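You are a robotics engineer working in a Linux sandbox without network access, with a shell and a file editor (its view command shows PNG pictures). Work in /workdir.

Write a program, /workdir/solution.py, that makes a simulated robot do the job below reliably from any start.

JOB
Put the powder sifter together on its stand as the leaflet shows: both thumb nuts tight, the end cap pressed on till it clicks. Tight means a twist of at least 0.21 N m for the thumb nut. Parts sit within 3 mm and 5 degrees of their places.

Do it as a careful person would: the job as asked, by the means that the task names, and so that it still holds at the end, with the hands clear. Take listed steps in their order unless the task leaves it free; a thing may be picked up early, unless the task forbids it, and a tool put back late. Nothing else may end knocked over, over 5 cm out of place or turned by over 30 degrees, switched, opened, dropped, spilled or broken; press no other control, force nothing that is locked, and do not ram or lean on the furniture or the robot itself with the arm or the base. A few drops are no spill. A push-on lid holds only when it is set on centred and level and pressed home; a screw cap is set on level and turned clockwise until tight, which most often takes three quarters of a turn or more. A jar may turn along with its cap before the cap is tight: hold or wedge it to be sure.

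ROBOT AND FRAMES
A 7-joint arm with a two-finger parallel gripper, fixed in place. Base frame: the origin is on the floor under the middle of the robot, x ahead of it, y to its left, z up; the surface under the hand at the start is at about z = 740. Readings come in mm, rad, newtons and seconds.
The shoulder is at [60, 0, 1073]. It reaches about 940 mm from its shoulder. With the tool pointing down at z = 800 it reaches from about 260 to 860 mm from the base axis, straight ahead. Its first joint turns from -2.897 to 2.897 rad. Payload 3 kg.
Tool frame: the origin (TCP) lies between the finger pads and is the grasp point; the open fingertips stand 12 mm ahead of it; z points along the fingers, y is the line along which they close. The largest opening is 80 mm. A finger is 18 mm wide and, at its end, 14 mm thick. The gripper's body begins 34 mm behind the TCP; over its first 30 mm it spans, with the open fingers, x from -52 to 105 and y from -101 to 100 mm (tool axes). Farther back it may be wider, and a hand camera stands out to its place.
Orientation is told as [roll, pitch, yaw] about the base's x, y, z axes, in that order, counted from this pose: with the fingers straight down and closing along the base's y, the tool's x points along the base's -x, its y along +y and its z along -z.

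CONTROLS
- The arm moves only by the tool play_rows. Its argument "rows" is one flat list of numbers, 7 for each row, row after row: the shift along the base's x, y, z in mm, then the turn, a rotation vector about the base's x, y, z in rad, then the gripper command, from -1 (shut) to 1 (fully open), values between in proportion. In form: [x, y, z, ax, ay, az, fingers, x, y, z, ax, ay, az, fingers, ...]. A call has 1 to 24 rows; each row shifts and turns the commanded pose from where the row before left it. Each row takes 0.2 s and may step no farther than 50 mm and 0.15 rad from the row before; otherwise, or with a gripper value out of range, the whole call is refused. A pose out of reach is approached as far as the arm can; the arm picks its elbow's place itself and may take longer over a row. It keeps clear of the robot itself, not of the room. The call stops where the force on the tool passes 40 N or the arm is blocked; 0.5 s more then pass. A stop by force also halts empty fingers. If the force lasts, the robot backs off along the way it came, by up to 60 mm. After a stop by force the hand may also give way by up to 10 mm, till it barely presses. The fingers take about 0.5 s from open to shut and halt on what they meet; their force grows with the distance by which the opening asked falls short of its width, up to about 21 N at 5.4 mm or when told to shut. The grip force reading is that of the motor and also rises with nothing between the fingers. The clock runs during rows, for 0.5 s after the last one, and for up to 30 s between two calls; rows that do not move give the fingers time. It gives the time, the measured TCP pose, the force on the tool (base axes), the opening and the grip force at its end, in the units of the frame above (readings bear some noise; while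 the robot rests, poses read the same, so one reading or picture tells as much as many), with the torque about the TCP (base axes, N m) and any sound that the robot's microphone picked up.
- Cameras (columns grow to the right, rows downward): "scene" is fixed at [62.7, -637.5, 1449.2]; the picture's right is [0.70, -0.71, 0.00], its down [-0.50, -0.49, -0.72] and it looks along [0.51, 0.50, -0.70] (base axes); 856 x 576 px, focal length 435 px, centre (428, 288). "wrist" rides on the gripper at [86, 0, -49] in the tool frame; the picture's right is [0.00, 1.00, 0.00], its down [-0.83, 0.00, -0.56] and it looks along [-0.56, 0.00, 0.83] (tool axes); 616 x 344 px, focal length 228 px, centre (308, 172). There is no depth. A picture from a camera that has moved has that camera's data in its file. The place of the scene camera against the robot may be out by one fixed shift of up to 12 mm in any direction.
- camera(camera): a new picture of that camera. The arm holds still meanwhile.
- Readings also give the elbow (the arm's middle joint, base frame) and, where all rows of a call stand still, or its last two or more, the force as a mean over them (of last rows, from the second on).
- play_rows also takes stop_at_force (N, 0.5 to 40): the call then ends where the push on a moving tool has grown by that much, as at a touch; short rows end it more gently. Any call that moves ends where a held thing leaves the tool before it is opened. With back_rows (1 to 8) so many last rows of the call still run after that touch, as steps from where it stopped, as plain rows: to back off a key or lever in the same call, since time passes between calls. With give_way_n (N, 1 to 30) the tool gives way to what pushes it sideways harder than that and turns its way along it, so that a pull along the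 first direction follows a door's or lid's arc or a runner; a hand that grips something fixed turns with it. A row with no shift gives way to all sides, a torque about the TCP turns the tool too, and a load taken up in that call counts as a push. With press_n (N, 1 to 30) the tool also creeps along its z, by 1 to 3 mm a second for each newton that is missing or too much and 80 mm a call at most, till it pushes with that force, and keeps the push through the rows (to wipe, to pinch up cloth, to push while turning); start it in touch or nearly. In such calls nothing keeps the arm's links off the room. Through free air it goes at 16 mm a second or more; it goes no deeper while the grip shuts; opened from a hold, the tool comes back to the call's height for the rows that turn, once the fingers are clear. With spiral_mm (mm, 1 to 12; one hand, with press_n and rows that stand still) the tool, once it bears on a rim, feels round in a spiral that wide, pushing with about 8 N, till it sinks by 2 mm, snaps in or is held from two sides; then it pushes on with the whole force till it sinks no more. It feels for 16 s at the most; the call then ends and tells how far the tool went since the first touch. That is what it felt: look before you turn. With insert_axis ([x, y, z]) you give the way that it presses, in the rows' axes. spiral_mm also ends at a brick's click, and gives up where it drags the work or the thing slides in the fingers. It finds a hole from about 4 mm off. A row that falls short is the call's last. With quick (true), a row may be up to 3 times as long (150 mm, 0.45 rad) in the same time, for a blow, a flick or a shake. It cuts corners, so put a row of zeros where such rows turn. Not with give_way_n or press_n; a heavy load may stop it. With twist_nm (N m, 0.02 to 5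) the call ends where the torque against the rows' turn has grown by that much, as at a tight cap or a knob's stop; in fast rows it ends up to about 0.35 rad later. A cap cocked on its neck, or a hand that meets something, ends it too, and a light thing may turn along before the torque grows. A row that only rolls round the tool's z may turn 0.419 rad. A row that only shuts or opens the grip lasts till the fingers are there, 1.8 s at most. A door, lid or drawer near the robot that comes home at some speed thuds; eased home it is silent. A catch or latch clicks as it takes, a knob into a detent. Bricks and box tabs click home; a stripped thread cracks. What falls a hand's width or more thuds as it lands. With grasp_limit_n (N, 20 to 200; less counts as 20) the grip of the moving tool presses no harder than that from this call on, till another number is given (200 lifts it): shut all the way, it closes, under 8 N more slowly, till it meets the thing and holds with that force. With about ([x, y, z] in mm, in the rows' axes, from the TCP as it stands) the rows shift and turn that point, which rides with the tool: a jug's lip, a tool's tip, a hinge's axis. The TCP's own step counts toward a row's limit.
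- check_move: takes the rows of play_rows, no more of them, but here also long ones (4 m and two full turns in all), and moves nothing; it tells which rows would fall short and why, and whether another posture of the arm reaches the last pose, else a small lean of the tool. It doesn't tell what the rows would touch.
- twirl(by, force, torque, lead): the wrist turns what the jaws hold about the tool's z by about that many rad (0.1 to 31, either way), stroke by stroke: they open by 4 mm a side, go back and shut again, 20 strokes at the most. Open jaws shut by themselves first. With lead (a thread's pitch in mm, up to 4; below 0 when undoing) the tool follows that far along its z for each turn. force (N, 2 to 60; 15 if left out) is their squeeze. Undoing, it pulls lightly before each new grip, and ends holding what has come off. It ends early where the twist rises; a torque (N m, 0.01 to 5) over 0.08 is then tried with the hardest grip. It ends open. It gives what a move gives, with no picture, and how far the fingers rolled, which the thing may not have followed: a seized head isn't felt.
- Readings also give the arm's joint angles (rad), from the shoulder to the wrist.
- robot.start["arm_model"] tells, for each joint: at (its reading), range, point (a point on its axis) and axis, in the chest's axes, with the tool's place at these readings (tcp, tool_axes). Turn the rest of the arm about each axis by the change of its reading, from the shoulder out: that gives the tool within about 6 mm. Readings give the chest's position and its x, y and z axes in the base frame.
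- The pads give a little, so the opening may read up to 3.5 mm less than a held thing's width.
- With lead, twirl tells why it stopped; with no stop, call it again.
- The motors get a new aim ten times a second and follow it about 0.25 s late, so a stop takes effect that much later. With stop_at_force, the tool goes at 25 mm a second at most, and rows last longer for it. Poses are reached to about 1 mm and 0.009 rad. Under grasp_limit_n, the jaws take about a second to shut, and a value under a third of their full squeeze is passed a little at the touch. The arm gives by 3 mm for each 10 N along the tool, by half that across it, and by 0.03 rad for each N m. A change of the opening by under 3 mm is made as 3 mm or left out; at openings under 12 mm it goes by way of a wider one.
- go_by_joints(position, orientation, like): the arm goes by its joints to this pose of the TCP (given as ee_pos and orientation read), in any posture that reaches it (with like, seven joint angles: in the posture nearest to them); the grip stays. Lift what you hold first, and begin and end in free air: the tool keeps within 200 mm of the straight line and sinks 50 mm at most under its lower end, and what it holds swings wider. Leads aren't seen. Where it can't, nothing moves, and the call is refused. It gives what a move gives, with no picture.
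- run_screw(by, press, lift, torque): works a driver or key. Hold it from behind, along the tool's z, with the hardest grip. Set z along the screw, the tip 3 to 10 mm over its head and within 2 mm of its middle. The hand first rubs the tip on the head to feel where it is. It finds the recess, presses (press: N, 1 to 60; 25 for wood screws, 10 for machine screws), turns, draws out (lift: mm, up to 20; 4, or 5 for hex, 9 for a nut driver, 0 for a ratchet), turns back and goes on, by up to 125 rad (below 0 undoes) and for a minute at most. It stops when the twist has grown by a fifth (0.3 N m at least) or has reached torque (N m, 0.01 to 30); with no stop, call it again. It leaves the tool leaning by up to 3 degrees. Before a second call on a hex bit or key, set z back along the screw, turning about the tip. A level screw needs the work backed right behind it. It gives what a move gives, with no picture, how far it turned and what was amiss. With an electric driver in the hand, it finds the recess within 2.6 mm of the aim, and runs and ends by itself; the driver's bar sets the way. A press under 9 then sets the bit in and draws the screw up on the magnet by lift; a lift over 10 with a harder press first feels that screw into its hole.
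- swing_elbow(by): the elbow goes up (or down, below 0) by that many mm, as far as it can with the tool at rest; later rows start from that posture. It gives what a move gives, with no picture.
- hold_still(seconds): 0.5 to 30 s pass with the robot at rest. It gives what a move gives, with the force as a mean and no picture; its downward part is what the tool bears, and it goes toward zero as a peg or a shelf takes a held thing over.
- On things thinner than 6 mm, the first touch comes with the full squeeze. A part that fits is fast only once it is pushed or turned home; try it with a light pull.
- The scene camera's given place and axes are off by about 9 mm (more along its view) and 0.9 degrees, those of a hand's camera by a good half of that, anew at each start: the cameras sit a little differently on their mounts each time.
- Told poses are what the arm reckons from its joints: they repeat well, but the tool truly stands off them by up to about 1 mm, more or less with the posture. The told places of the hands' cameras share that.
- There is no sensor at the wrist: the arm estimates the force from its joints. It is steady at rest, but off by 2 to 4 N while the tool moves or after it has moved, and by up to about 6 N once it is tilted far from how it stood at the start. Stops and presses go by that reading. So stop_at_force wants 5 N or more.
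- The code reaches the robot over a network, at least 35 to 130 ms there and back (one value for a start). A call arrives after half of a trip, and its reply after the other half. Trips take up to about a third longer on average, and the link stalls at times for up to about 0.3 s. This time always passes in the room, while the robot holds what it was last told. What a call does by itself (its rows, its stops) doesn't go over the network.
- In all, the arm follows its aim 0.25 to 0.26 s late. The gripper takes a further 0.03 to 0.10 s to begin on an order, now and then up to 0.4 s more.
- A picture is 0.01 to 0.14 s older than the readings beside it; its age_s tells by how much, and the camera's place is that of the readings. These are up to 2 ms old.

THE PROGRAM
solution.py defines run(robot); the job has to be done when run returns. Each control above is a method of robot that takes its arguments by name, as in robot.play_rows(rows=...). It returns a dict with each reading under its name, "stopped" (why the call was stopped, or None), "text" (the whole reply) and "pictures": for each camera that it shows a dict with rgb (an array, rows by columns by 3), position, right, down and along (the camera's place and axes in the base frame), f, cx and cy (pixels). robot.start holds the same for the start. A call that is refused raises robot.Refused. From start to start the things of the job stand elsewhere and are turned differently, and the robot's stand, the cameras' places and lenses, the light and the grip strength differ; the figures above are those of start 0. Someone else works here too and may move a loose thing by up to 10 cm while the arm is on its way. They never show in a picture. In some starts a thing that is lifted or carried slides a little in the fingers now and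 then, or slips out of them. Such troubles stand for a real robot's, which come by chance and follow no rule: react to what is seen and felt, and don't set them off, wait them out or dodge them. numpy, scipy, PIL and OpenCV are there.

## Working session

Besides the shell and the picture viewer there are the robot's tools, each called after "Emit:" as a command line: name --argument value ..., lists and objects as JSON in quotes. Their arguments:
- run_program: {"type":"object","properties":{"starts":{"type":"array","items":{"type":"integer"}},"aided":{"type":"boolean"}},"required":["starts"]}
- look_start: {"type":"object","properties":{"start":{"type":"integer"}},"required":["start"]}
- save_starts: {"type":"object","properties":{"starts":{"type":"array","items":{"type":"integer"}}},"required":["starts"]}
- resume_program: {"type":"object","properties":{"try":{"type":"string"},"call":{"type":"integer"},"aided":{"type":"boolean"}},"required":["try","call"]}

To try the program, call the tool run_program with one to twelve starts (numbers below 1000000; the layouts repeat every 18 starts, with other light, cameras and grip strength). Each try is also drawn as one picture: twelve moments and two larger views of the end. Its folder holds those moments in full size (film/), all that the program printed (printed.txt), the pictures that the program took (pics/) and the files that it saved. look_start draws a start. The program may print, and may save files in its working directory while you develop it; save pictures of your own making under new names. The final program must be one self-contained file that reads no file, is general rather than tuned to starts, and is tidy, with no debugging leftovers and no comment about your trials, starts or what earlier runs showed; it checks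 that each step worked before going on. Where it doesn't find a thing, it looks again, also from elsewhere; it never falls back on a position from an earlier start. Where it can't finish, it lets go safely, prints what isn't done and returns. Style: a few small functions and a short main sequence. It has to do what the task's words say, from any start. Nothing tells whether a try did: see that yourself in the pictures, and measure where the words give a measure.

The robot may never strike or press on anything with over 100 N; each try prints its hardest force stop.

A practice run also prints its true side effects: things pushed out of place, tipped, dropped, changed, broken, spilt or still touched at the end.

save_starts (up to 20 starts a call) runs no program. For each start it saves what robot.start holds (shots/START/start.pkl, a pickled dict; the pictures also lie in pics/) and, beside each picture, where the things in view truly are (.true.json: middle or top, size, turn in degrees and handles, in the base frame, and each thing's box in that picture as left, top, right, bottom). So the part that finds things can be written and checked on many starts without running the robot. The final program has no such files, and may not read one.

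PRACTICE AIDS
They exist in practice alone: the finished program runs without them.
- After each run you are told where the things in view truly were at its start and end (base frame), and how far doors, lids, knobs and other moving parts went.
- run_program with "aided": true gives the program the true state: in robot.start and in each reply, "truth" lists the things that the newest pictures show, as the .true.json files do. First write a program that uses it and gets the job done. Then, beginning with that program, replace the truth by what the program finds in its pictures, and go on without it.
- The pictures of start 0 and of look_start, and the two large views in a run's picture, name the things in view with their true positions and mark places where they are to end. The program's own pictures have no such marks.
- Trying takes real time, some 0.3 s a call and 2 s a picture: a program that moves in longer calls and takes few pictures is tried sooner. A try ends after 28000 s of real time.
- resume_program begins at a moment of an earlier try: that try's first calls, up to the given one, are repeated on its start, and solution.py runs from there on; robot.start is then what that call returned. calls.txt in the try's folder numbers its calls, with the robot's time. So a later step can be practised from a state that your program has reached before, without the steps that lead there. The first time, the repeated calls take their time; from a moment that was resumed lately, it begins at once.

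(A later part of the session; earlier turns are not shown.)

Emit:
run_program --starts '[136,137,138,140,141,142,146,148]' --aided true

```text
start 136: the program ran to its end; ended at 634 s after 355 calls; force stops 0; side effects: none; picture: runs/026_start136/film.png
truly, at the start (base frame, mm): catch cup middle [41.0, 575.0, 770.0], turned -126.0 degrees; hopper cradle middle [248.0, 759.0, 746.0], turned 163.0 degrees; sifter hopper middle [69.0, 848.0, 776.0], turned 22.0 degrees; sieve disc middle [317.0, 369.0, 759.0], turned -50.0 degrees; sifter paddle middle [488.0, 285.0, 788.0], turned -46.0 degrees; bridge bar middle [495.0, 433.0, 746.0], turned -47.0 degrees; sifter crank middle [402.0, 596.0, 759.0], turned -90.0 degrees; thumb nut middle [111.0, 602.0, 748.0], turned 51.0 degrees; thumb nut middle [153.0, 533.0, 748.0], turned -118.0 degrees; end cap middle [387.0, 451.0, 748.0], turned -163.0 degrees
truly, at the end (base frame, mm): catch cup middle [254.0, 565.0, 782.0], turned -141.0 degrees; hopper cradle middle [256.0, 566.0, 851.0], turned -45.0 degrees; sifter hopper middle [255.0, 566.0, 864.0], turned -8.0 degrees; sieve disc middle [255.0, 566.0, 880.0], turned -51.0 degrees; sifter paddle middle [254.0, 566.0, 902.0], turned -45.0 degrees; bridge bar middle [255.0, 566.0, 911.0], turned -45.0 degrees; sifter crank middle [270.0, 551.0, 937.0], turned -45.0 degrees; thumb nut middle [311.0, 509.0, 932.0], turned 151.0 degrees; thumb nut middle [198.0, 622.0, 932.0], turned 2.0 degrees; end cap middle [254.0, 566.0, 938.0], turned 152.0 degrees; leaflet middle [442.0, 888.0, 873.0], turned -45.0 degrees

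start 137: the program ran to its end; ended at 667 s after 363 calls; force stops 0; side effects: none; picture: runs/026_start137/film.png
truly, at the start (base frame, mm): catch cup middle [22.0, 573.0, 770.0], turned 2.0 degrees; hopper cradle middle [171.0, 693.0, 746.0], turned -118.0 degrees; sifter hopper middle [74.0, 827.0, 776.0], turned -90.0 degrees; sieve disc middle [427.0, 543.0, 759.0], turned -53.0 degrees; sifter paddle middle [467.0, 223.0, 788.0], turned -57.0 degrees; bridge bar middle [611.0, 307.0, 746.0], turned 98.0 degrees; sifter crank middle [180.0, 365.0, 759.0], turned -75.0 degrees; thumb nut middle [342.0, 597.0, 748.0], turned -96.0 degrees; thumb nut middle [281.0, 305.0, 748.0], turned -122.0 degrees; end cap middle [527.0, 141.0, 748.0], turned -165.0 degrees
truly, at the end (base frame, mm): catch cup middle [254.0, 495.0, 782.0], turned -13.0 degrees; hopper cradle middle [255.0, 496.0, 851.0], turned -45.0 degrees; sifter hopper middle [255.0, 495.0, 864.0], turned -135.0 degrees; sieve disc middle [256.0, 494.0, 880.0], turned -52.0 degrees; sifter paddle middle [256.0, 495.0, 902.0], turned -45.0 degrees; bridge bar middle [255.0, 495.0, 911.0], turned 135.0 degrees; sifter crank middle [271.0, 480.0, 937.0], turned -45.0 degrees; thumb nut middle [198.0, 552.0, 932.0], turned -67.0 degrees; thumb nut middle [311.0, 438.0, 932.0], turned -77.0 degrees; end cap middle [256.0, 495.0, 938.0], turned -118.0 degrees; leaflet middle [513.0, 766.0, 873.0], turned -43.0 degrees

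start 138: the program ran to its end; ended at 818 s after 410 calls; force stops 0; side effects: none; picture: runs/026_start138/film.png
truly, at the start (base frame, mm): catch cup middle [105.0, 508.0, 770.0], turned -119.0 degrees; hopper cradle middle [240.0, 812.0, 746.0], turned -49.0 degrees; sifter hopper middle [47.0, 822.0, 776.0], turned 129.0 degrees; sieve disc middle [320.0, 272.0, 759.0], turned -32.0 degrees; sifter paddle middle [540.0, 262.0, 788.0], turned -35.0 degrees; bridge bar middle [639.0, 451.0, 746.0], turned 25.0 degrees; sifter crank middle [501.0, 529.0, 759.0], turned -122.0 degrees; thumb nut middle [192.0, 454.0, 748.0], turned 162.0 degrees; thumb nut middle [376.0, 604.0, 748.0], turned -57.0 degrees; end cap middle [321.0, 386.0, 748.0], turned -57.0 degrees
truly, at the end (base frame, mm): catch cup middle [325.0, 495.0, 782.0], turned -73.0 degrees; hopper cradle middle [325.0, 495.0, 851.0], turned -45.0 degrees; sifter hopper middle [325.0, 496.0, 864.0], turned 70.0 degrees; sieve disc middle [326.0, 496.0, 880.0], turned 17.0 degrees; bridge bar middle [326.0, 495.0, 911.0], turned 135.0 degrees; sifter crank middle [341.0, 481.0, 937.0], turned -45.0 degrees; thumb nut middle [382.0, 438.0, 932.0], turned -90.0 degrees; thumb nut middle [269.0, 552.0, 932.0], turned 153.0 degrees; end cap middle [326.0, 496.0, 938.0], turned 3.0 degrees; leaflet middle [493.0, 800.0, 873.0], turned -46.0 degrees

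start 140: the program ran to its end; ended at 2346 s after 815 calls; force stops 0; side effects: none; picture: runs/026_start140/film.png
truly, at the start (base frame, mm): catch cup middle [257.0, 689.0, 770.0], turned 75.0 degrees; hopper cradle middle [44.0, 720.0, 746.0], turned 47.0 degrees; sifter hopper middle [63.0, 557.0, 776.0], turned -175.0 degrees; sieve disc middle [419.0, 255.0, 759.0], turned -43.0 degrees; sifter paddle middle [442.0, 371.0, 788.0], turned -46.0 degrees; bridge bar middle [571.0, 403.0, 746.0], turned 111.0 degrees; sifter crank middle [419.0, 503.0, 759.0], turned -108.0 degrees; thumb nut middle [237.0, 450.0, 748.0], turned -49.0 degrees; thumb nut middle [176.0, 492.0, 748.0], turned 47.0 degrees; end cap middle [359.0, 436.0, 748.0], turned 9.0 degrees; peg block middle [442.0, 371.0, 754.0], turned -46.0 degrees
truly, at the end (base frame, mm): catch cup middle [255.0, 566.0, 782.0], turned 90.0 degrees; hopper cradle middle [255.0, 566.0, 851.0], turned 135.0 degrees; sifter hopper middle [255.0, 566.0, 864.0], turned -175.0 degrees; sieve disc middle [255.0, 565.0, 880.0], turned -13.0 degrees; sifter paddle middle [255.0, 565.0, 902.0], turned -45.0 degrees; bridge bar middle [595.0, 408.0, 752.0], turned 122.0 degrees; sifter crank middle [419.0, 503.0, 759.0], turned -108.0 degrees; thumb nut middle [237.0, 450.0, 748.0], turned -49.0 degrees; thumb nut middle [176.0, 492.0, 748.0], turned 47.0 degrees; end cap middle [349.0, 432.0, 748.0], turned 10.0 degrees; peg block middle [442.0, 371.0, 754.0], turned -46.0 degrees; leaflet middle [558.0, 705.0, 873.0], turned -57.0 degrees; sealed citric acid tub middle [863.0, 523.0, 804.0], turned -45.0 degrees

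start 141: the program ran to its end; ended at 768 s after 372 calls; force stops 0; side effects: none; picture: runs/026_start141/film.png
truly, at the start (base frame, mm): catch cup middle [204.0, 357.0, 770.0], turned -150.0 degrees; hopper cradle middle [188.0, 602.0, 746.0], turned 41.0 degrees; sifter hopper middle [358.0, 597.0, 776.0], turned 33.0 degrees; sieve disc middle [577.0, 305.0, 759.0], turned 42.0 degrees; sifter paddle middle [669.0, 238.0, 788.0], turned -33.0 degrees; bridge bar middle [641.0, 419.0, 746.0], turned -47.0 degrees; sifter crank middle [406.0, 470.0, 759.0], turned -108.0 degrees; thumb nut middle [220.0, 509.0, 748.0], turned 134.0 degrees; thumb nut middle [514.0, 412.0, 748.0], turned 41.0 degrees; end cap middle [426.0, 135.0, 748.0], turned -27.0 degrees
truly, at the end (base frame, mm): catch cup middle [360.0, 389.0, 782.0], turned -135.0 degrees; hopper cradle middle [361.0, 389.0, 851.0], turned 135.0 degrees; sifter hopper middle [361.0, 390.0, 864.0], turned 62.0 degrees; sieve disc middle [361.0, 390.0, 880.0], turned 131.0 degrees; bridge bar middle [361.0, 389.0, 911.0], turned 135.0 degrees; sifter crank middle [376.0, 375.0, 937.0], turned -45.0 degrees; thumb nut middle [304.0, 445.0, 932.0], turned 164.0 degrees; thumb nut middle [417.0, 332.0, 932.0], turned 41.0 degrees; end cap middle [361.0, 390.0, 939.0], turned 96.0 degrees

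start 142: the program ran to its end; ended at 821 s after 414 calls; force stops 0; side effects: none; picture: runs/026_start142/film.png
truly, at the start (base frame, mm): catch cup middle [201.0, 484.0, 770.0], turned 38.0 degrees; hopper cradle middle [266.0, 678.0, 746.0], turned -153.0 degrees; sifter hopper middle [1.0, 665.0, 776.0], turned 50.0 degrees; sieve disc middle [580.0, 390.0, 759.0], turned -73.0 degrees; sifter paddle middle [546.0, 216.0, 788.0], turned -40.0 degrees; bridge bar middle [787.0, 306.0, 746.0], turned -22.0 degrees; sifter crank middle [591.0, 89.0, 759.0], turned -109.0 degrees; thumb nut middle [540.0, 536.0, 748.0], turned 137.0 degrees; thumb nut middle [485.0, 566.0, 748.0], turned 48.0 degrees; end cap middle [748.0, 471.0, 748.0], turned -49.0 degrees; peg block middle [546.0, 216.0, 754.0], turned -40.0 degrees
truly, at the end (base frame, mm): catch cup middle [361.0, 459.0, 782.0], turned -42.0 degrees; hopper cradle middle [360.0, 460.0, 851.0], turned -45.0 degrees; sifter hopper middle [361.0, 460.0, 864.0], turned 68.0 degrees; sieve disc middle [361.0, 459.0, 880.0], turned -28.0 degrees; sifter paddle middle [361.0, 459.0, 902.0], turned -45.0 degrees; bridge bar middle [361.0, 459.0, 911.0], turned 135.0 degrees; sifter crank middle [377.0, 444.0, 937.0], turned -45.0 degrees; thumb nut middle [304.0, 516.0, 932.0], turned -178.0 degrees; thumb nut middle [417.0, 403.0, 932.0], turned 18.0 degrees; end cap middle [361.0, 459.0, 938.0], turned 11.0 degrees; leaflet middle [628.0, 708.0, 873.0], turned -38.0 degrees

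start 146: the program ran to its end; ended at 648 s after 290 calls; force stops 0; side effects: none; picture: runs/026_start146/film.png
truly, at the start (base frame, mm): catch cup middle [92.0, 491.0, 770.0], turned 50.0 degrees; hopper cradle middle [181.0, 752.0, 746.0], turned 117.0 degrees; sifter hopper middle [67.0, 637.0, 776.0], turned 27.0 degrees; sieve disc middle [525.0, 399.0, 759.0], turned -21.0 degrees; sifter paddle middle [466.0, 183.0, 788.0], turned -79.0 degrees; bridge bar middle [617.0, 426.0, 746.0], turned 136.0 degrees; sifter crank middle [428.0, 627.0, 759.0], turned -49.0 degrees; thumb nut middle [342.0, 569.0, 748.0], turned 159.0 degrees; thumb nut middle [184.0, 594.0, 748.0], turned -95.0 degrees; end cap middle [315.0, 313.0, 748.0], turned -143.0 degrees
truly, at the end (base frame, mm): catch cup middle [290.0, 461.0, 782.0], turned 35.0 degrees; hopper cradle middle [290.0, 460.0, 851.0], turned 135.0 degrees; sifter hopper middle [290.0, 460.0, 864.0], turned 63.0 degrees; sieve disc middle [290.0, 460.0, 880.0], turned -6.0 degrees; sifter paddle middle [299.0, 473.0, 896.0], turned 5.0 degrees; bridge bar middle [617.0, 426.0, 746.0], turned 136.0 degrees; sifter crank middle [428.0, 627.0, 759.0], turned -49.0 degrees; thumb nut middle [342.0, 569.0, 748.0], turned 159.0 degrees; thumb nut middle [184.0, 594.0, 748.0], turned -95.0 degrees; end cap middle [315.0, 313.0, 748.0], turned -143.0 degrees; peg block middle [466.0, 183.0, 754.0], turned -79.0 degrees

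start 148: the program ran to its end; ended at 944 s after 466 calls; force stops 0; side effects: none; picture: runs/026_start148/film.png
truly, at the start (base frame, mm): catch cup middle [18.0, 748.0, 770.0], turned 135.0 degrees; hopper cradle middle [379.0, 699.0, 746.0], turned 123.0 degrees; sifter hopper middle [206.0, 691.0, 776.0], turned -132.0 degrees; sieve disc middle [328.0, 387.0, 759.0], turned 71.0 degrees; sifter paddle middle [499.0, 208.0, 788.0], turned -61.0 degrees; bridge bar middle [560.0, 503.0, 746.0], turned 37.0 degrees; sifter crank middle [430.0, 330.0, 759.0], turned -158.0 degrees; thumb nut middle [177.0, 567.0, 748.0], turned 151.0 degrees; thumb nut middle [222.0, 595.0, 748.0], turned -128.0 degrees; end cap middle [467.0, 544.0, 748.0], turned 16.0 degrees
truly, at the end (base frame, mm): catch cup middle [361.0, 531.0, 782.0], turned 119.0 degrees; hopper cradle middle [361.0, 530.0, 851.0], turned 135.0 degrees; sifter hopper middle [361.0, 531.0, 864.0], turned -97.0 degrees; sifter paddle middle [361.0, 531.0, 902.0], turned -45.0 degrees; bridge bar middle [360.0, 531.0, 911.0], turned 135.0 degrees; sifter crank middle [376.0, 516.0, 937.0], turned -45.0 degrees; thumb nut middle [304.0, 587.0, 932.0], turned -134.0 degrees; thumb nut middle [417.0, 474.0, 932.0], turned 7.0 degrees; end cap middle [557.0, 353.0, 749.0], turned -17.0 degrees; peg block middle [498.0, 208.0, 754.0], turned -61.0 degrees; leaflet middle [637.0, 764.0, 873.0], turned -50.0 degrees; sealed citric acid tub middle [969.0, 488.0, 804.0], turned -45.0 degrees
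```

```bash
cd /workdir; for d in runs/026_*; do echo "== $d $(tail -1 $d/log.txt | cut -c1-90)"; grep -E 'DROP|TROUBLE|RIGHT|Error|BLOCK' $d/log.txt | grep -v dropped | sed 's/  */ /g' | cut -c1-110 | awk 'NR<=11'; done
```

```text
== runs/026_start136 The sifter is put together.
105 DROP sifter hopper 4 18 [-279. 59. 36.] tilt 0
192 DROP bridge bar 2 16 [260. 77. 6.] tilt 0
249 DROP thumb nut 2 25 [-136. -75. 8.] tilt 0 [-49. -95. 8.] tilt 0
== runs/026_start137 The sifter is put together.
152 DROP bridge bar 5 18 [278. 85. 6.] tilt 0
258 DROP sifter crank 4 15 [ 38. -154. 19.] tilt 0
312 DROP end cap 8 19 [251. -35. 8.] tilt 0
347 BLOCKED [-0.1 -0.3 3.6] 0.56
== runs/026_start138 The sifter is put together.
 59 TROUBLE the hopper cradle is not where it was seen
147 DROP sieve disc 6 14 [ 118. -121. 19.] tilt 0
257 DROP thumb nut 4 21 [ -64. -121. 8.] tilt 0 [-41. 113. 8.] tilt 0
344 DROP sifter crank 5 20 [103. 149. 19.] tilt 0
== runs/026_start140 Stopped: the bridge bar does not stay upright. Not done: bridge bar, thumb nut, thumb nut,
104 TROUBLE the sieve disc is not in the fingers
165 DROP sifter paddle 8 17 [202. 2. 8.] tilt 94
196 RIGHTING sifter paddle
203 TROUBLE the fingers do not get round the fallen sifter paddle
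233 RIGHTING sifter paddle
240 TROUBLE the fingers do not get round the fallen sifter paddle
273 RIGHTING sifter paddle
283 TROUBLE the sifter paddle is not in the fingers
313 RIGHTING sifter paddle
336 RIGHTING sifter paddle
345 TROUBLE the sifter paddle is not in the fingers
== runs/026_start141 The sifter is put together.
 42 DROP sifter crank 6 22 [-16. 80. 26.] tilt 12
 67 RIGHTING sifter crank
122 DROP hopper cradle 6 28 [-268. 6. 6.] tilt 0
331 DROP end cap 5 20 [ 225. -134. 8.] tilt 0
== runs/026_start142 The sifter is put together.
 31 TROUBLE the catch cup is not where it was seen
 68 DROP catch cup 14 23 [ 2. -144. 28.] tilt 90
105 RIGHTING catch cup
190 DROP sifter hopper 4 24 [-412. -109. 36.] tilt 0
351 DROP sifter crank 14 20 [161. -29. 19.] tilt 0
== runs/026_start146 Stopped: the sifter paddle is not to be seen. Not done: sifter paddle, bridge bar, thumb n
 88 DROP sifter hopper 5 20 [-282. -33. 36.] tilt 0
177 DROP sifter paddle 13 15 [ -3. 16. 156.] tilt 77
200 TROUBLE the sifter paddle is not to be seen
222 TROUBLE the sifter paddle is not to be seen
244 TROUBLE the sifter paddle is not to be seen
266 TROUBLE the sifter paddle is not to be seen
288 TROUBLE the sifter paddle is not to be seen
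== runs/026_start148 Stopped: the end cap is not in the fingers. Not done: end cap.
 85 DROP sifter hopper 4 18 [-238. 9. 36.] tilt 0
254 DROP sifter crank 14 25 [ 163. -103. 19.] tilt 0
306 DROP end cap 9 22 [63. 84. 8.] tilt 0
323 RIGHTING end cap
351 RIGHTING end cap
360 TROUBLE the end cap is not in the fingers
378 RIGHTING end cap
387 TROUBLE the end cap is not in the fingers
406 RIGHTING end cap
414 TROUBLE the end cap is not in the fingers
432 RIGHTING end cap
```

```bash
cd /workdir; sed 's/  */ /g' runs/026_start148/log.txt | awk '$1>=306 && $1<=390' | grep -v 'elbow\|survey'| cut -c1-170; echo; sed 's/  */ /g' runs/026_start140/log.txt | awk '$1>=165' | grep -v 'elbow\|survey\|strays\|true-est'| cut -c1-150 | head -100
```

```text
306 DROP end cap 9 22 [63. 84. 8.] tilt 0
306 TROUBLE the arm was stopped on its way (dropped)
315 strays end cap [465. 549.]0.81
323 inspected end cap [465.6 545.1 753.3] 179.74 0.80
323 RIGHTING end cap
323 turn 2233.75 gaps [8.1 14.8 34.8 7.5 44.9 11.3] [15.7 22.1 28.0 7.7 55.0 99.0] leans 23.33 48.70 left 107.72 twist 2.47 width 17
330 over 0.85 [0.3 -0.5 35.1] [-0.2 -0.3 -0.4] [0.784 1.052 0.115 1.126 0.136 1.318 -2.597]
334 held [-0.0 0.0 0.0 2.8] [-0.0 8.0 0.0 -0.0] 0.51 0.64 SUNK
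334 true-est (hand) [0.6 -0.7 -1.2] tilt 0 est 172.11
334 taken 16.90
339 release 16.90 [-0.5 0.1 -0.7] None
351 inspected end cap [590.6 358.4 748.7] 88.83 0.48
351 RIGHTING end cap
351 turn 746.37 gaps [6.5 17.2 17.7 26.1 64.0 5.4] [21.4 32.4 48.0 8.7 95.4 99.0] leans 32.01 28.65 left 31.51 twist 1.15 width 17
357 over 0.71 [-0.1 -0.2 35.9] [0.1 0.0 0.4] [0.775 1.049 -0.129 1.119 -0.134 1.468 -0.969]
360 EMPTY 0.00 [590.6 369.1 799.8] None
360 TROUBLE the end cap is not in the fingers
369 strays end cap [593. 359.]0.79
378 inspected end cap [587.5 365.2 749.1] 91.37 0.83
378 RIGHTING end cap
378 turn 514.32 gaps [6.8 18.1 20.9 10.6 71.7 99.0] [16.4 23.6 31.0 11.6 61.2 99.0] leans 27.40 45.84 left 22.35 twist 1.19 width 17
384 over 0.94 [-0.1 -0.5 34.8] [-0.0 0.0 -0.1] [0.335 0.789 0.154 1.637 0.4 0.962 -1.658]
387 EMPTY 0.00 [591.7 353.3 799.7] None
387 TROUBLE the end cap is not in the fingers

165 DROP sifter paddle 8 17 [202. 2. 8.] tilt 94
165 TROUBLE the arm was stopped on its way (dropped)
196 inspected sifter paddle [416.1 392.5 751.9] 96.87 0.63
196 RIGHTING sifter paddle
196 turn 1020.13 gaps [-2.7 7.2 17.1 14.3 7.1 60.0] [50.3 58.3 67.1 11.2 100.4 99.0] leans 14.66 42.97 left 41.25 twist 1.08 width 9
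202 over 0.73 [-0.8 -0.1 35.5] [-0.4 -0.2 0.3] [1.201 0.499 -0.234 2.218 -0.305 0.426 -0.773]
203 TROUBLE the fingers do not get round the fallen sifter paddle
233 inspected sifter paddle [415.9 392.5 751.6] 96.44 0.62
233 RIGHTING sifter paddle
233 turn 1168.53 gaps [-0.9 7.1 17.6 14.6 8.3 61.5] [50.3 58.3 67.1 11.2 100.4 99.0] leans 14.39 42.97 left 41.25 twist 1.08 width 9
239 over 0.75 [0.4 -0.0 35.2] [-0.4 -0.1 0.3] [1.08 0.492 -0.122 2.211 -0.426 0.44 -0.684]
240 TROUBLE the fingers do not get round the fallen sifter paddle
273 inspected sifter paddle [416.3 392.5 751.4] 95.69 0.63
273 RIGHTING sifter paddle
273 turn 1276.13 gaps [3.6 8.2 18.6 15.4 11.2 66.5] [50.3 58.2 67.0 11.1 100.3 99.0] leans 14.16 42.97 left 41.25 twist 1.08 width 9
280 over 0.67 [0.7 -0.4 35.2] [-0.1 -0.4 0.0] [1.312 0.511 -0.335 2.238 -0.182 0.38 -0.846]
283 EMPTY 0.00 [392.0 437.2 795.9] None
283 TROUBLE the sifter paddle is not in the fingers
313 inspected sifter paddle [416.4 391.8 751.5] 95.88 0.62
313 RIGHTING sifter paddle
313 turn 1451.54 gaps [3.2 14.2 19.0 12.0 54.6 2.2] [41.2 49.9 60.1 7.3 96.4 99.0] leans 10.44 40.11 left 64.17 twist 1.08 width 9
317 over 0.58 [0.1 0.2 35.0] [-0.2 -0.1 -0.1] [1.035 0.513 -0.141 2.157 0.511 0.55 -1.557]
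321 held [0.2 0.6 -0.0 0.0] [-1.3 -1.4 0.2 -1.8] 0.48 0.86 SLID
321 taken 8.60
326 release 8.60 [-0.6 -0.0 0.9] None
336 inspected sifter paddle [45.4 671.0 747.9] 90.11 0.75
336 RIGHTING sifter paddle
336 turn 270.65 gaps [6.5 18.2 20.4 12.0 72.1 99.0] [52.0 56.0 57.4 34.7 74.5 99.0] leans 26.42 57.30 left 10.89 twist -1.09 width 9
342 over 0.85 [0.2 0.4 34.8] [0.1 -0.0 0.0] [2.098 0.829 -0.37 1.642 -0.202 0.881 1.44]
345 EMPTY 0.00 [-3.2 647.9 798.4] stopped in row 4: the held thing left the tool; the commanded pose is now the measured one
345 TROUBLE the sifter paddle is not in the fingers
376 inspected sifter paddle [40.0 651.6 747.6] 89.55 0.78
376 RIGHTING sifter paddle
376 turn 195.52 gaps [8.0 13.2 27.3 9.9 62.2 99.0] [50.1 58.0 66.8 10.9 100.1 99.0] leans 41.42 42.97 left 5.16 twist 1.76 width 9
382 over 0.75 [0.5 -0.2 35.5] [0.2 -0.2 -0.4] [1.948 0.756 -0.091 1.785 -0.953 0.867 -0.824]
386 held [0.1 -0.3 -0.1 -0.0] [0.1 -0.0 -0.6 0.0] 0.74 0.74 
386 taken 8.60
389 release 8.30 [0.5 0.3 0.7] None
400 inspected sifter paddle [26.7 655.1 739.5] 0.23 0.85
400 grip 0.34 [-0.0 -0.0 51.5] gaps [47.0 61.0 58.7 87.0 57.8 96.5] twist 0.18 lean 0.00 stretch 572.90
404 approach [-0.2 0.5 0.1] [26.5 655.6 739.6] 0.86
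409 held [0.2 -0.1 0.1 0.0] [-0.2 0.0 -0.2 -0.0] 0.78 0.78 
409 seating 0.03 [9.5 25.9 44.9 25.1 87.4 99.0] 0.60
409 lifts [0.0 0.0 0.0 0.0 0.0 92.0 101.0 176.0 177.0 177.0 177.0 176.0]
411 held [0.1 -0.1 0.1 0.0] [-0.1 0.0 -0.3 -0.0] 0.73 0.73 
411 drift [0.2 0.1 -0.2] -0.05 0.82
411 base [0.0 -0.2] 0.76 [0.5 0.1]
415 lowered [0.1 0.5 37.0] [-0.7 0.2 -0.4] [-0.5 -1.3 2.1] stopped in row 22: the force on the tool changed b
416 held [0.2 -0.1 0.1 0.0] [0.0 -0.0 -0.3 -0.0] 0.70 0.70 
419 drift [0.3 -0.1 0.0] -0.06 0.78
419 rests [1.7 -0.2 0.1] -0.49 0.78
419 bridge bar
419 grip 8.40 [-0.0 0.0 14.0] gaps [10.0 24.0 34.4 50.0 47.3 99.0] twist 1.28 lean 0.00 stretch 575.13
425 approach [-1.1 1.0 -0.1] [572.4 402.9 739.8] 1.00
429 EMPTY 0.00 [572.5 402.4 788.6] stopped in row 4: the held thing left the tool; the commanded pose is now the measured one
429 TROUBLE the bridge bar is not in the fingers
455 inspected bridge bar [583.3 406.9 751.9] 90.01 0.95
455 RIGHTING bridge bar
468 inspected bridge bar [612.4 417.2 751.7] 90.14 0.88
468 RIGHTING bridge bar
480 inspected bridge bar [585.0 405.5 751.8] 90.05 0.93
480 RIGHTING bridge bar
493 inspected bridge bar [612.8 416.9 751.7] 90.19 0.87
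493 RIGHTING bridge bar
506 inspected bridge bar [585.3 405.3 751.9] 89.85 0.94
506 TROUBLE the bridge bar does not stay upright
531 inspected bridge bar [585.4 405.3 751.4] 89.73 0.94
531 RIGHTING bridge bar
543 inspected bridge bar [614.3 416.7 751.4] 90.24 0.89
543 RIGHTING bridge bar
556 inspected bridge bar [587.2 403.9 752.1] 89.83 0.94
556 RIGHTING bridge bar
568 inspected bridge bar [604.0 410.8 751.8] 89.66 0.93
568 RIGHTING bridge bar
581 inspected bridge bar [587.5 403.5 751.9] 89.96 0.95
581 TROUBLE the bridge bar does not stay upright
606 inspected bridge bar [598.1 408.1 751.8] 89.93 0.86
606 RIGHTING bridge bar
618 inspected bridge bar [614.0 414.4 751.9] 90.32 0.87
618 RIGHTING bridge bar
630 inspected bridge bar [590.2 402.8 751.6] 89.78 0.94
630 RIGHTING bridge bar
642 inspected bridge bar [575.7 393.5 751.8] 89.80 0.95
642 RIGHTING bridge bar
654 inspected bridge bar [591.9 403.7 751.7] 89.84 0.96
654 TROUBLE the bridge bar does not stay upright
685 inspected bridge bar [601.8 409.7 751.8] 90.12 0.90
685 RIGHTING bridge bar
697 inspected bridge bar [586.3 400.0 751.8] 90.23 0.92
697 RIGHTING bridge bar
709 inspected bridge bar [601.3 409.6 751.9] 90.14 0.91
709 RIGHTING bridge bar
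721 inspected bridge bar [586.5 400.4 751.7] 90.17 0.90
721 RIGHTING bridge bar
734 inspected bridge bar [601.3 409.9 752.0] 90.08 0.91
734 TROUBLE the bridge bar does not stay upright
764 inspected bridge bar [601.2 409.8 751.8] 90.06 0.91
764 RIGHTING bridge bar
777 inspected bridge bar [574.9 394.0 751.6] 89.77 0.95
777 RIGHTING bridge bar
```

```bash
cd /workdir; ls; wc -l dev/p*.py; cat dev/build.sh; cat dev/p1_vision.py
```

```text
__pycache__
dev
dev_015
dev_019
dev_022
pics
runs
shots
solution.py
start0
  277 dev/p1_vision.py
  252 dev/p2_parts.py
  207 dev/p3_hand.py
   80 dev/p4_calib.py
  726 dev/p5_job.py
   26 dev/plan_test.py
 1568 total
#!/bin/bash
cd /workdir; cat dev/p[0-9]_*.py "$@" > solution.py
"""Assembles the powder sifter on its stand.

Every part has a small edge model. The models are fitted to the hand camera's pictures to calibrate
that camera, to find a part on the table, to see how it sits in the fingers and to check its seat.
Lengths are in mm, angles in rad; a pose is a 4 x 4 matrix.
"""
from contextlib import suppress
from itertools import product
from types import SimpleNamespace

import cv2
import numpy as np
from scipy.ndimage import maximum_filter1d
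from scipy.optimize import least_squares
from scipy.spatial import cKDTree
from scipy.spatial.transform import Rotation

# ---------------------------------------------------------------- poses

UP = np.array([0.0, 0.0, 1.0])
inv = np.linalg.inv
norm = np.linalg.norm


def pose(at=(0, 0, 0), turn=(0, 0, 0)):
    T = np.eye(4)
    T[:3, :3] = Rotation.from_rotvec(np.array(turn, float)).as_matrix()
    T[:3, 3] = at
    return T


def level(x=0.0, y=0.0, z=0.0, yaw=0.0):
    return pose((x, y, z), (0, 0, yaw))


def carry(T, points):
    return np.asarray(points, float) @ T[:3, :3].T + T[:3, 3]


def turn_of(T):
    return Rotation.from_matrix(T[:3, :3]).as_rotvec()


def yaw_of(T):
    return np.arctan2(T[1, 0], T[0, 0])


def lean_of(T):
    return np.arccos(np.clip(T[2, 2], -1, 1))


def wrap(angle, period=2 * np.pi):
    return (angle + period / 2) % period - period / 2


# ---------------------------------------------------------------- edge models

class Shape:
    """The edges that can be seen on a thing, and the surfaces that may hide them."""

    def __init__(self, spacing=2.0):
        self.spacing = spacing
        self.points, self.tangents = np.zeros((0, 3)), np.zeros((0, 3))
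        self.cones, self.flanks, self.boxes = [], [], []

    def count(self, length):
        return max(2, int(round(length / self.spacing)))

    def add(self, points, tangents):
        self.points = np.vstack([self.points, points])
        self.tangents = np.vstack([self.tangents, np.broadcast_to(tangents, points.shape)])
        return self

    def segment(self, a, b):
        a, b = np.array(a, float), np.array(b, float)
        n = self.count(norm(b - a))
        return a + np.outer((np.arange(n) + 0.5) / n, b - a), np.tile((b - a) / norm(b - a), (n, 1))

    def line(self, *corners):
        for a, b in zip(corners, corners[1:]):
            self.add(*self.segment(a, b))
        return self

    def ring(self, r, z, x=0.0, arc=(0, 2 * np.pi)):
        n = max(12, self.count(r * (arc[1] - arc[0])))
        a = arc[0] + (arc[1] - arc[0]) * (np.arange(n) + 0.5) / n
        return self.add(np.c_[x + r * np.cos(a), r * np.sin(a), np.full(n, z)], np.c_[-np.sin(a), np.cos(a), 0 * a])

    def lathe(self, profile, rings=(), flanks=(), x=0.0):
        """A turned solid; rings and flanks number the corners and the sides of its profile that show."""
        sides = [(x, *a, *b) for a, b in zip(profile, profile[1:])]
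        self.cones += sides
        self.flanks += [sides[i] for i in flanks]
        for i in rings:
            self.ring(*profile[i], x)
        return self

    def box(self, low, high, edges=True):
        self.boxes.append((np.array(low, float), np.array(high, float)))
        (x0, y0, z0), (x1, y1, z1) = low, high
        corners = [(x0, y0), (x1, y0), (x1, y1), (x0, y1)] if edges else []
        for a, b in zip(corners, corners[1:] + corners[:1]):
            self.line((*b, z0), (*a, z0), (*a, z1), (*b, z1))
        return self

    def outline(self, eye):
        """Points and tangents of all edges as seen from eye, hidden ones included."""
        found = [(self.points, self.tangents)]
        for x, r0, z0, r1, z1 in self.flanks:
            cos = (r0 + (r1 - r0) / (z1 - z0) * (eye[2] - z0)) / max(np.hypot(eye[0] - x, eye[1]), 1e-6)
            for side in (-1, 1) if abs(cos) < 0.97 else ():
                a = np.arctan2(eye[1], eye[0] - x) + side * np.arccos(cos)
                ends = [(x + r * np.cos(a), r * np.sin(a), z) for r, z in ((r0 + 0.01, z0), (r1 + 0.01, z1))]
                found.append(self.segment(*ends))
        return np.vstack([f[0] for f in found]), np.vstack([f[1] for f in found])

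    def cloud(self):
        """Points on the edges and all round the flanks."""
        eyes = [(500 * np.cos(a), 500 * np.sin(a), 0) for a in np.arange(6) * np.pi / 6]
        points = np.vstack([self.outline(eye)[0] for eye in eyes])
        return points[np.unique(np.round(points / 4), axis=0, return_index=True)[1]]

    def hides(self, points, eye):
        """Which points this shape hides from eye."""
        far = norm(eye - points, axis=1)
        d = (eye - points) / far[:, None] + 1e-9
        hidden = np.zeros(len(points), bool)
        for low, high in self.boxes:
            t0, t1 = (low + 0.05 - points) / d, (high - 0.05 - points) / d
            leave = np.minimum(np.maximum(t0, t1).min(1), far)
            hidden |= (np.minimum(t0, t1).max(1) < leave) & (leave > 0.3)
        for x, r0, z0, r1, z1 in self.cones:
            p = points - (x, 0, z0)
            if z0 == z1:
                t = -p[:, 2] / d[:, 2]
                r = norm(p[:, :2] + t[:, None] * d[:, :2], axis=1)
                hidden |= (t > 0.3) & (t < far) & (r > min(r0, r1)) & (r < max(r0, r1))
                continue
            k = (r1 - r0) / (z1 - z0)
            r = r0 + k * p[:, 2]
            a = (d[:, :2] ** 2).sum(1) - (k * d[:, 2]) ** 2
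            b = (p[:, :2] * d[:, :2]).sum(1) - r * k * d[:, 2]
            square = b * b - a * ((p[:, :2] ** 2).sum(1) - r * r)
            for sign in (-1, 1):
                t = (-b + sign * np.sqrt(np.abs(square))) / a
                along = (p[:, 2] + t * d[:, 2]) / (z1 - z0)
                hidden |= (square > 0) & (t > 0.3) & (t < far) & (along > 0) & (along < 1)
        return hidden


# ---------------------------------------------------------------- pictures and model fitting

# Colours as ranges of log(red / green), log(blue / green) and log(brightness), each less the table's own.
COLOURS = {
    "table": ((-0.05, -0.07, -0.8), (0.03, 0.06, 0.6)),
    "red": ((0.6, -0.2, -1.2), (1.8, 0.3, 0.5)),
    "blue": ((-0.6, 0.45, -1.2), (-0.1, 1.1, 0.5)),
    "yellow": ((0.28, -1.6, -0.3), (0.55, -0.6, 0.8)),
    "wood": ((0.32, -0.35, -0.6), (0.52, -0.08, 0.6)),
    "brass": ((0.24, -0.7, -0.8), (0.5, -0.15, 0.7)),
    "beige": ((0.18, -0.08, -1.2), (0.3, 0.07, 0.7)),
    "grey": ((0.1, 0.14, -1.8), (0.2, 0.28, 0.9)),
    "black": ((0.04, 0.12, -3.0), (0.22, 0.4, -0.15)),
}


def sample(image, uv):
    """The image at the pixel places uv (..., 2), interpolated."""
    flat = (uv.reshape(-1, 2) - 0.5).astype(np.float32)
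    grid = np.resize(flat, (len(flat) // 1000 + 1, 1000, 2)) if len(flat) else np.zeros((1, 1, 2), np.float32)
    values = cv2.remap(image, grid, None, cv2.INTER_LINEAR)
    return values.reshape(-1, *image.shape[2:])[:len(flat)].reshape(uv.shape[:-1] + image.shape[2:])


class View:
    """A picture, the camera's pose, and the things (shape, pose) that may stand in the way."""

    def __init__(self, picture):
        self.rgb = np.asarray(picture["rgb"])
        self.f, self.centre = picture["f"], np.array([picture["cx"], picture["cy"]])
        axes = Rotation.from_matrix(np.c_[picture["right"], picture["down"], picture["along"]])
        self.camera, self.screens = pose(picture["position"], axes.as_rotvec()), []
        gain = 125 / max(np.percentile(self.rgb, 60), 20)
        self.smooth = cv2.GaussianBlur(self.rgb.astype(np.float32) * np.float32(gain), (0, 0), 0.6)
        gx, gy = (cv2.Sobel(self.smooth, -1, *d, scale=1 / 8) for d in ((1, 0), (0, 1)))
        xx, yy, xy = (gx * gx).sum(2), (gy * gy).sum(2), (gx * gy).sum(2)
        self.grain = np.dstack([xx - yy, 2 * xy]) / (xx + yy + 40)[..., None]
        logs = np.log(cv2.GaussianBlur(self.rgb.astype(np.float32), (0, 0), 0.6) + 6)
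        tint = np.dstack([logs[..., 0] - logs[..., 1], logs[..., 2] - logs[..., 1], logs.mean(2)])
        green = (tint[..., 0] < -0.07) & (tint[..., 1] < -0.1) & (tint[..., 0] > -0.4)
        self.tint = tint - np.median(tint[green] if green.any() else tint.reshape(-1, 3), axis=0)

    def colour(self, name):
        """How well each pixel has that colour, from 0 to 1."""
        low, high = np.array(COLOURS[name], np.float32)
        off = np.maximum(np.maximum(low - self.tint, self.tint - high), 0) / np.array([0.04, 0.05, 0.15], np.float32)
        return np.exp(-0.5 * (off ** 2).sum(2))

    def pixels(self, points):
        """Pixel places of points given in the camera's own frame."""
        return self.centre + self.f * points[..., :2] / np.maximum(points[..., 2:], 1.0)

    def inside(self, uv, margin=3):
        return np.all((uv > margin) & (uv < np.array(self.rgb.shape[1::-1]) - margin), axis=-1)

    def clear(self, points, own=None):
        """Which points (base frame) are in the picture and not behind a screen other than their own shape."""
        seen = self.inside(self.pixels(carry(inv(self.camera), points)))
        for shape, T in self.screens:
            if shape is not own:
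                seen[seen] = ~shape.hides(carry(inv(T), points[seen]), carry(inv(T), self.camera[:3, 3]))
        return seen

    def edges(self, shape, T):
        """The edge points of a shape at pose T that should show, with their normals in the picture."""
        local = inv(self.camera) @ T
        eye = inv(local)[:3, 3]
        points, tangents = shape.outline(eye)
        along = self.pixels(carry(local, points + 0.1 * tangents)) - self.pixels(carry(local, points))
        length = norm(along, axis=1)
        keep = self.clear(carry(T, points), shape) & ~shape.hides(points, eye)
        keep &= length > 0.025 * self.f / norm(points - eye, axis=1)
        return points[keep], along[keep][:, ::-1] * (1, -1) / length[keep, None]

    def match(self, uv, normals, reach):
        """Offset (px) along each normal to the likeliest edge of the picture, and that edge's strength (0 to 1)."""
        steps = np.arange(-np.ceil(reach * 3) - 3, np.ceil(reach * 3) + 3.5) / 2
        line = uv[:, None] + steps[:, None] * normals[:, None]
        aside = (normals[:, ::-1] * (1, -1))[:, None]
        profile = sum(sample(self.smooth, line + k * aside) for k in (-1, 0, 1)) / 3
        slope = norm(profile[:, 2:] - profile[:, :-2], axis=2)
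        before, peak, after = slope[:, :-2], slope[:, 1:-1], slope[:, 2:]
        offset = steps[2:-2] + 0.25 * (before - after) / np.minimum(before - 2 * peak + after, -1e-6)
        strength = ((peak >= before) & (peak > after)) * peak ** 2 / (peak ** 2 + 50)
        best = np.arange(len(uv)), np.argmax(strength * np.exp(-0.5 * (steps[2:-2] / reach) ** 2), axis=1)
        return np.where(strength[best] > 0, offset[best], 9.0), strength[best]


def refine(scene, x, spread, reaches=(3, 2, 1.5, 1, 1, 1), prior=None):
    """Fits the numbers x, known to within spread, so that the edges of scene(x) fall on the pictures' edges.

    scene(x) lists (view, shape, pose). Returns x, the share of the edges that was found, and x's scatter.
    """
    x, spread = np.array(x, float), np.array(spread, float)
    prior = x.copy() if prior is None else prior
    for reach in reaches:
        items = scene(x)
        nudged = [scene(x + step) for step in np.diag(spread * 1e-3)]
        hessian, pull, found = np.eye(len(x)), (prior - x) / spread, [np.zeros(0)]
        for i, (view, shape, T) in enumerate(items):
            points, normals = view.edges(shape, T)
            uv = view.pixels(carry(inv(view.camera) @ T, points))
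            offset, strength = view.match(uv, normals, reach)
            moved = [view.pixels(carry(inv(view.camera) @ other[i][2], points)) - uv for other in nudged]
            slopes = (np.array(moved) * normals).sum(2) * 1e3
            weight = 2 * strength / (1 + (offset / (0.6 * reach)) ** 2) ** 2
            hessian += (slopes * weight) @ slopes.T
            pull += slopes @ (weight * offset)
            found.append((np.abs(offset) < 0.8) & (strength > 0.25))
        x += spread * np.linalg.solve(hessian, pull)
    found = np.concatenate(found)
    return x, found.sum() / max(len(found), 30), spread * np.sqrt(np.diag(inv(hessian)))


def likeness(views, shape, poses, blur):
    """How well the shape's edges run along the pictures' edges, for each of many like poses."""
    total, count = np.zeros(len(poses)), np.zeros(len(poses))
    for view in views:
        points, normals = view.edges(shape, poses[len(poses) // 2])
        thin = slice(None, None, len(points) // 150 + 1)
        points, normals = points[thin], normals[thin]
        local = inv(view.camera) @ poses
        uv = view.pixels(points @ local[:, :3, :3].transpose(0, 2, 1) + local[:, None, :3, 3])
        wanted = np.c_[normals[:, 0] ** 2 - normals[:, 1] ** 2, 2 * normals[:, 0] * normals[:, 1]]
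        total += (sample(cv2.GaussianBlur(view.grain, (0, 0), blur), uv) * wanted).sum((1, 2))
        count += np.maximum(view.inside(uv, 0).sum(1), 0.7 * len(points))
    return total / np.maximum(count, 30)
```

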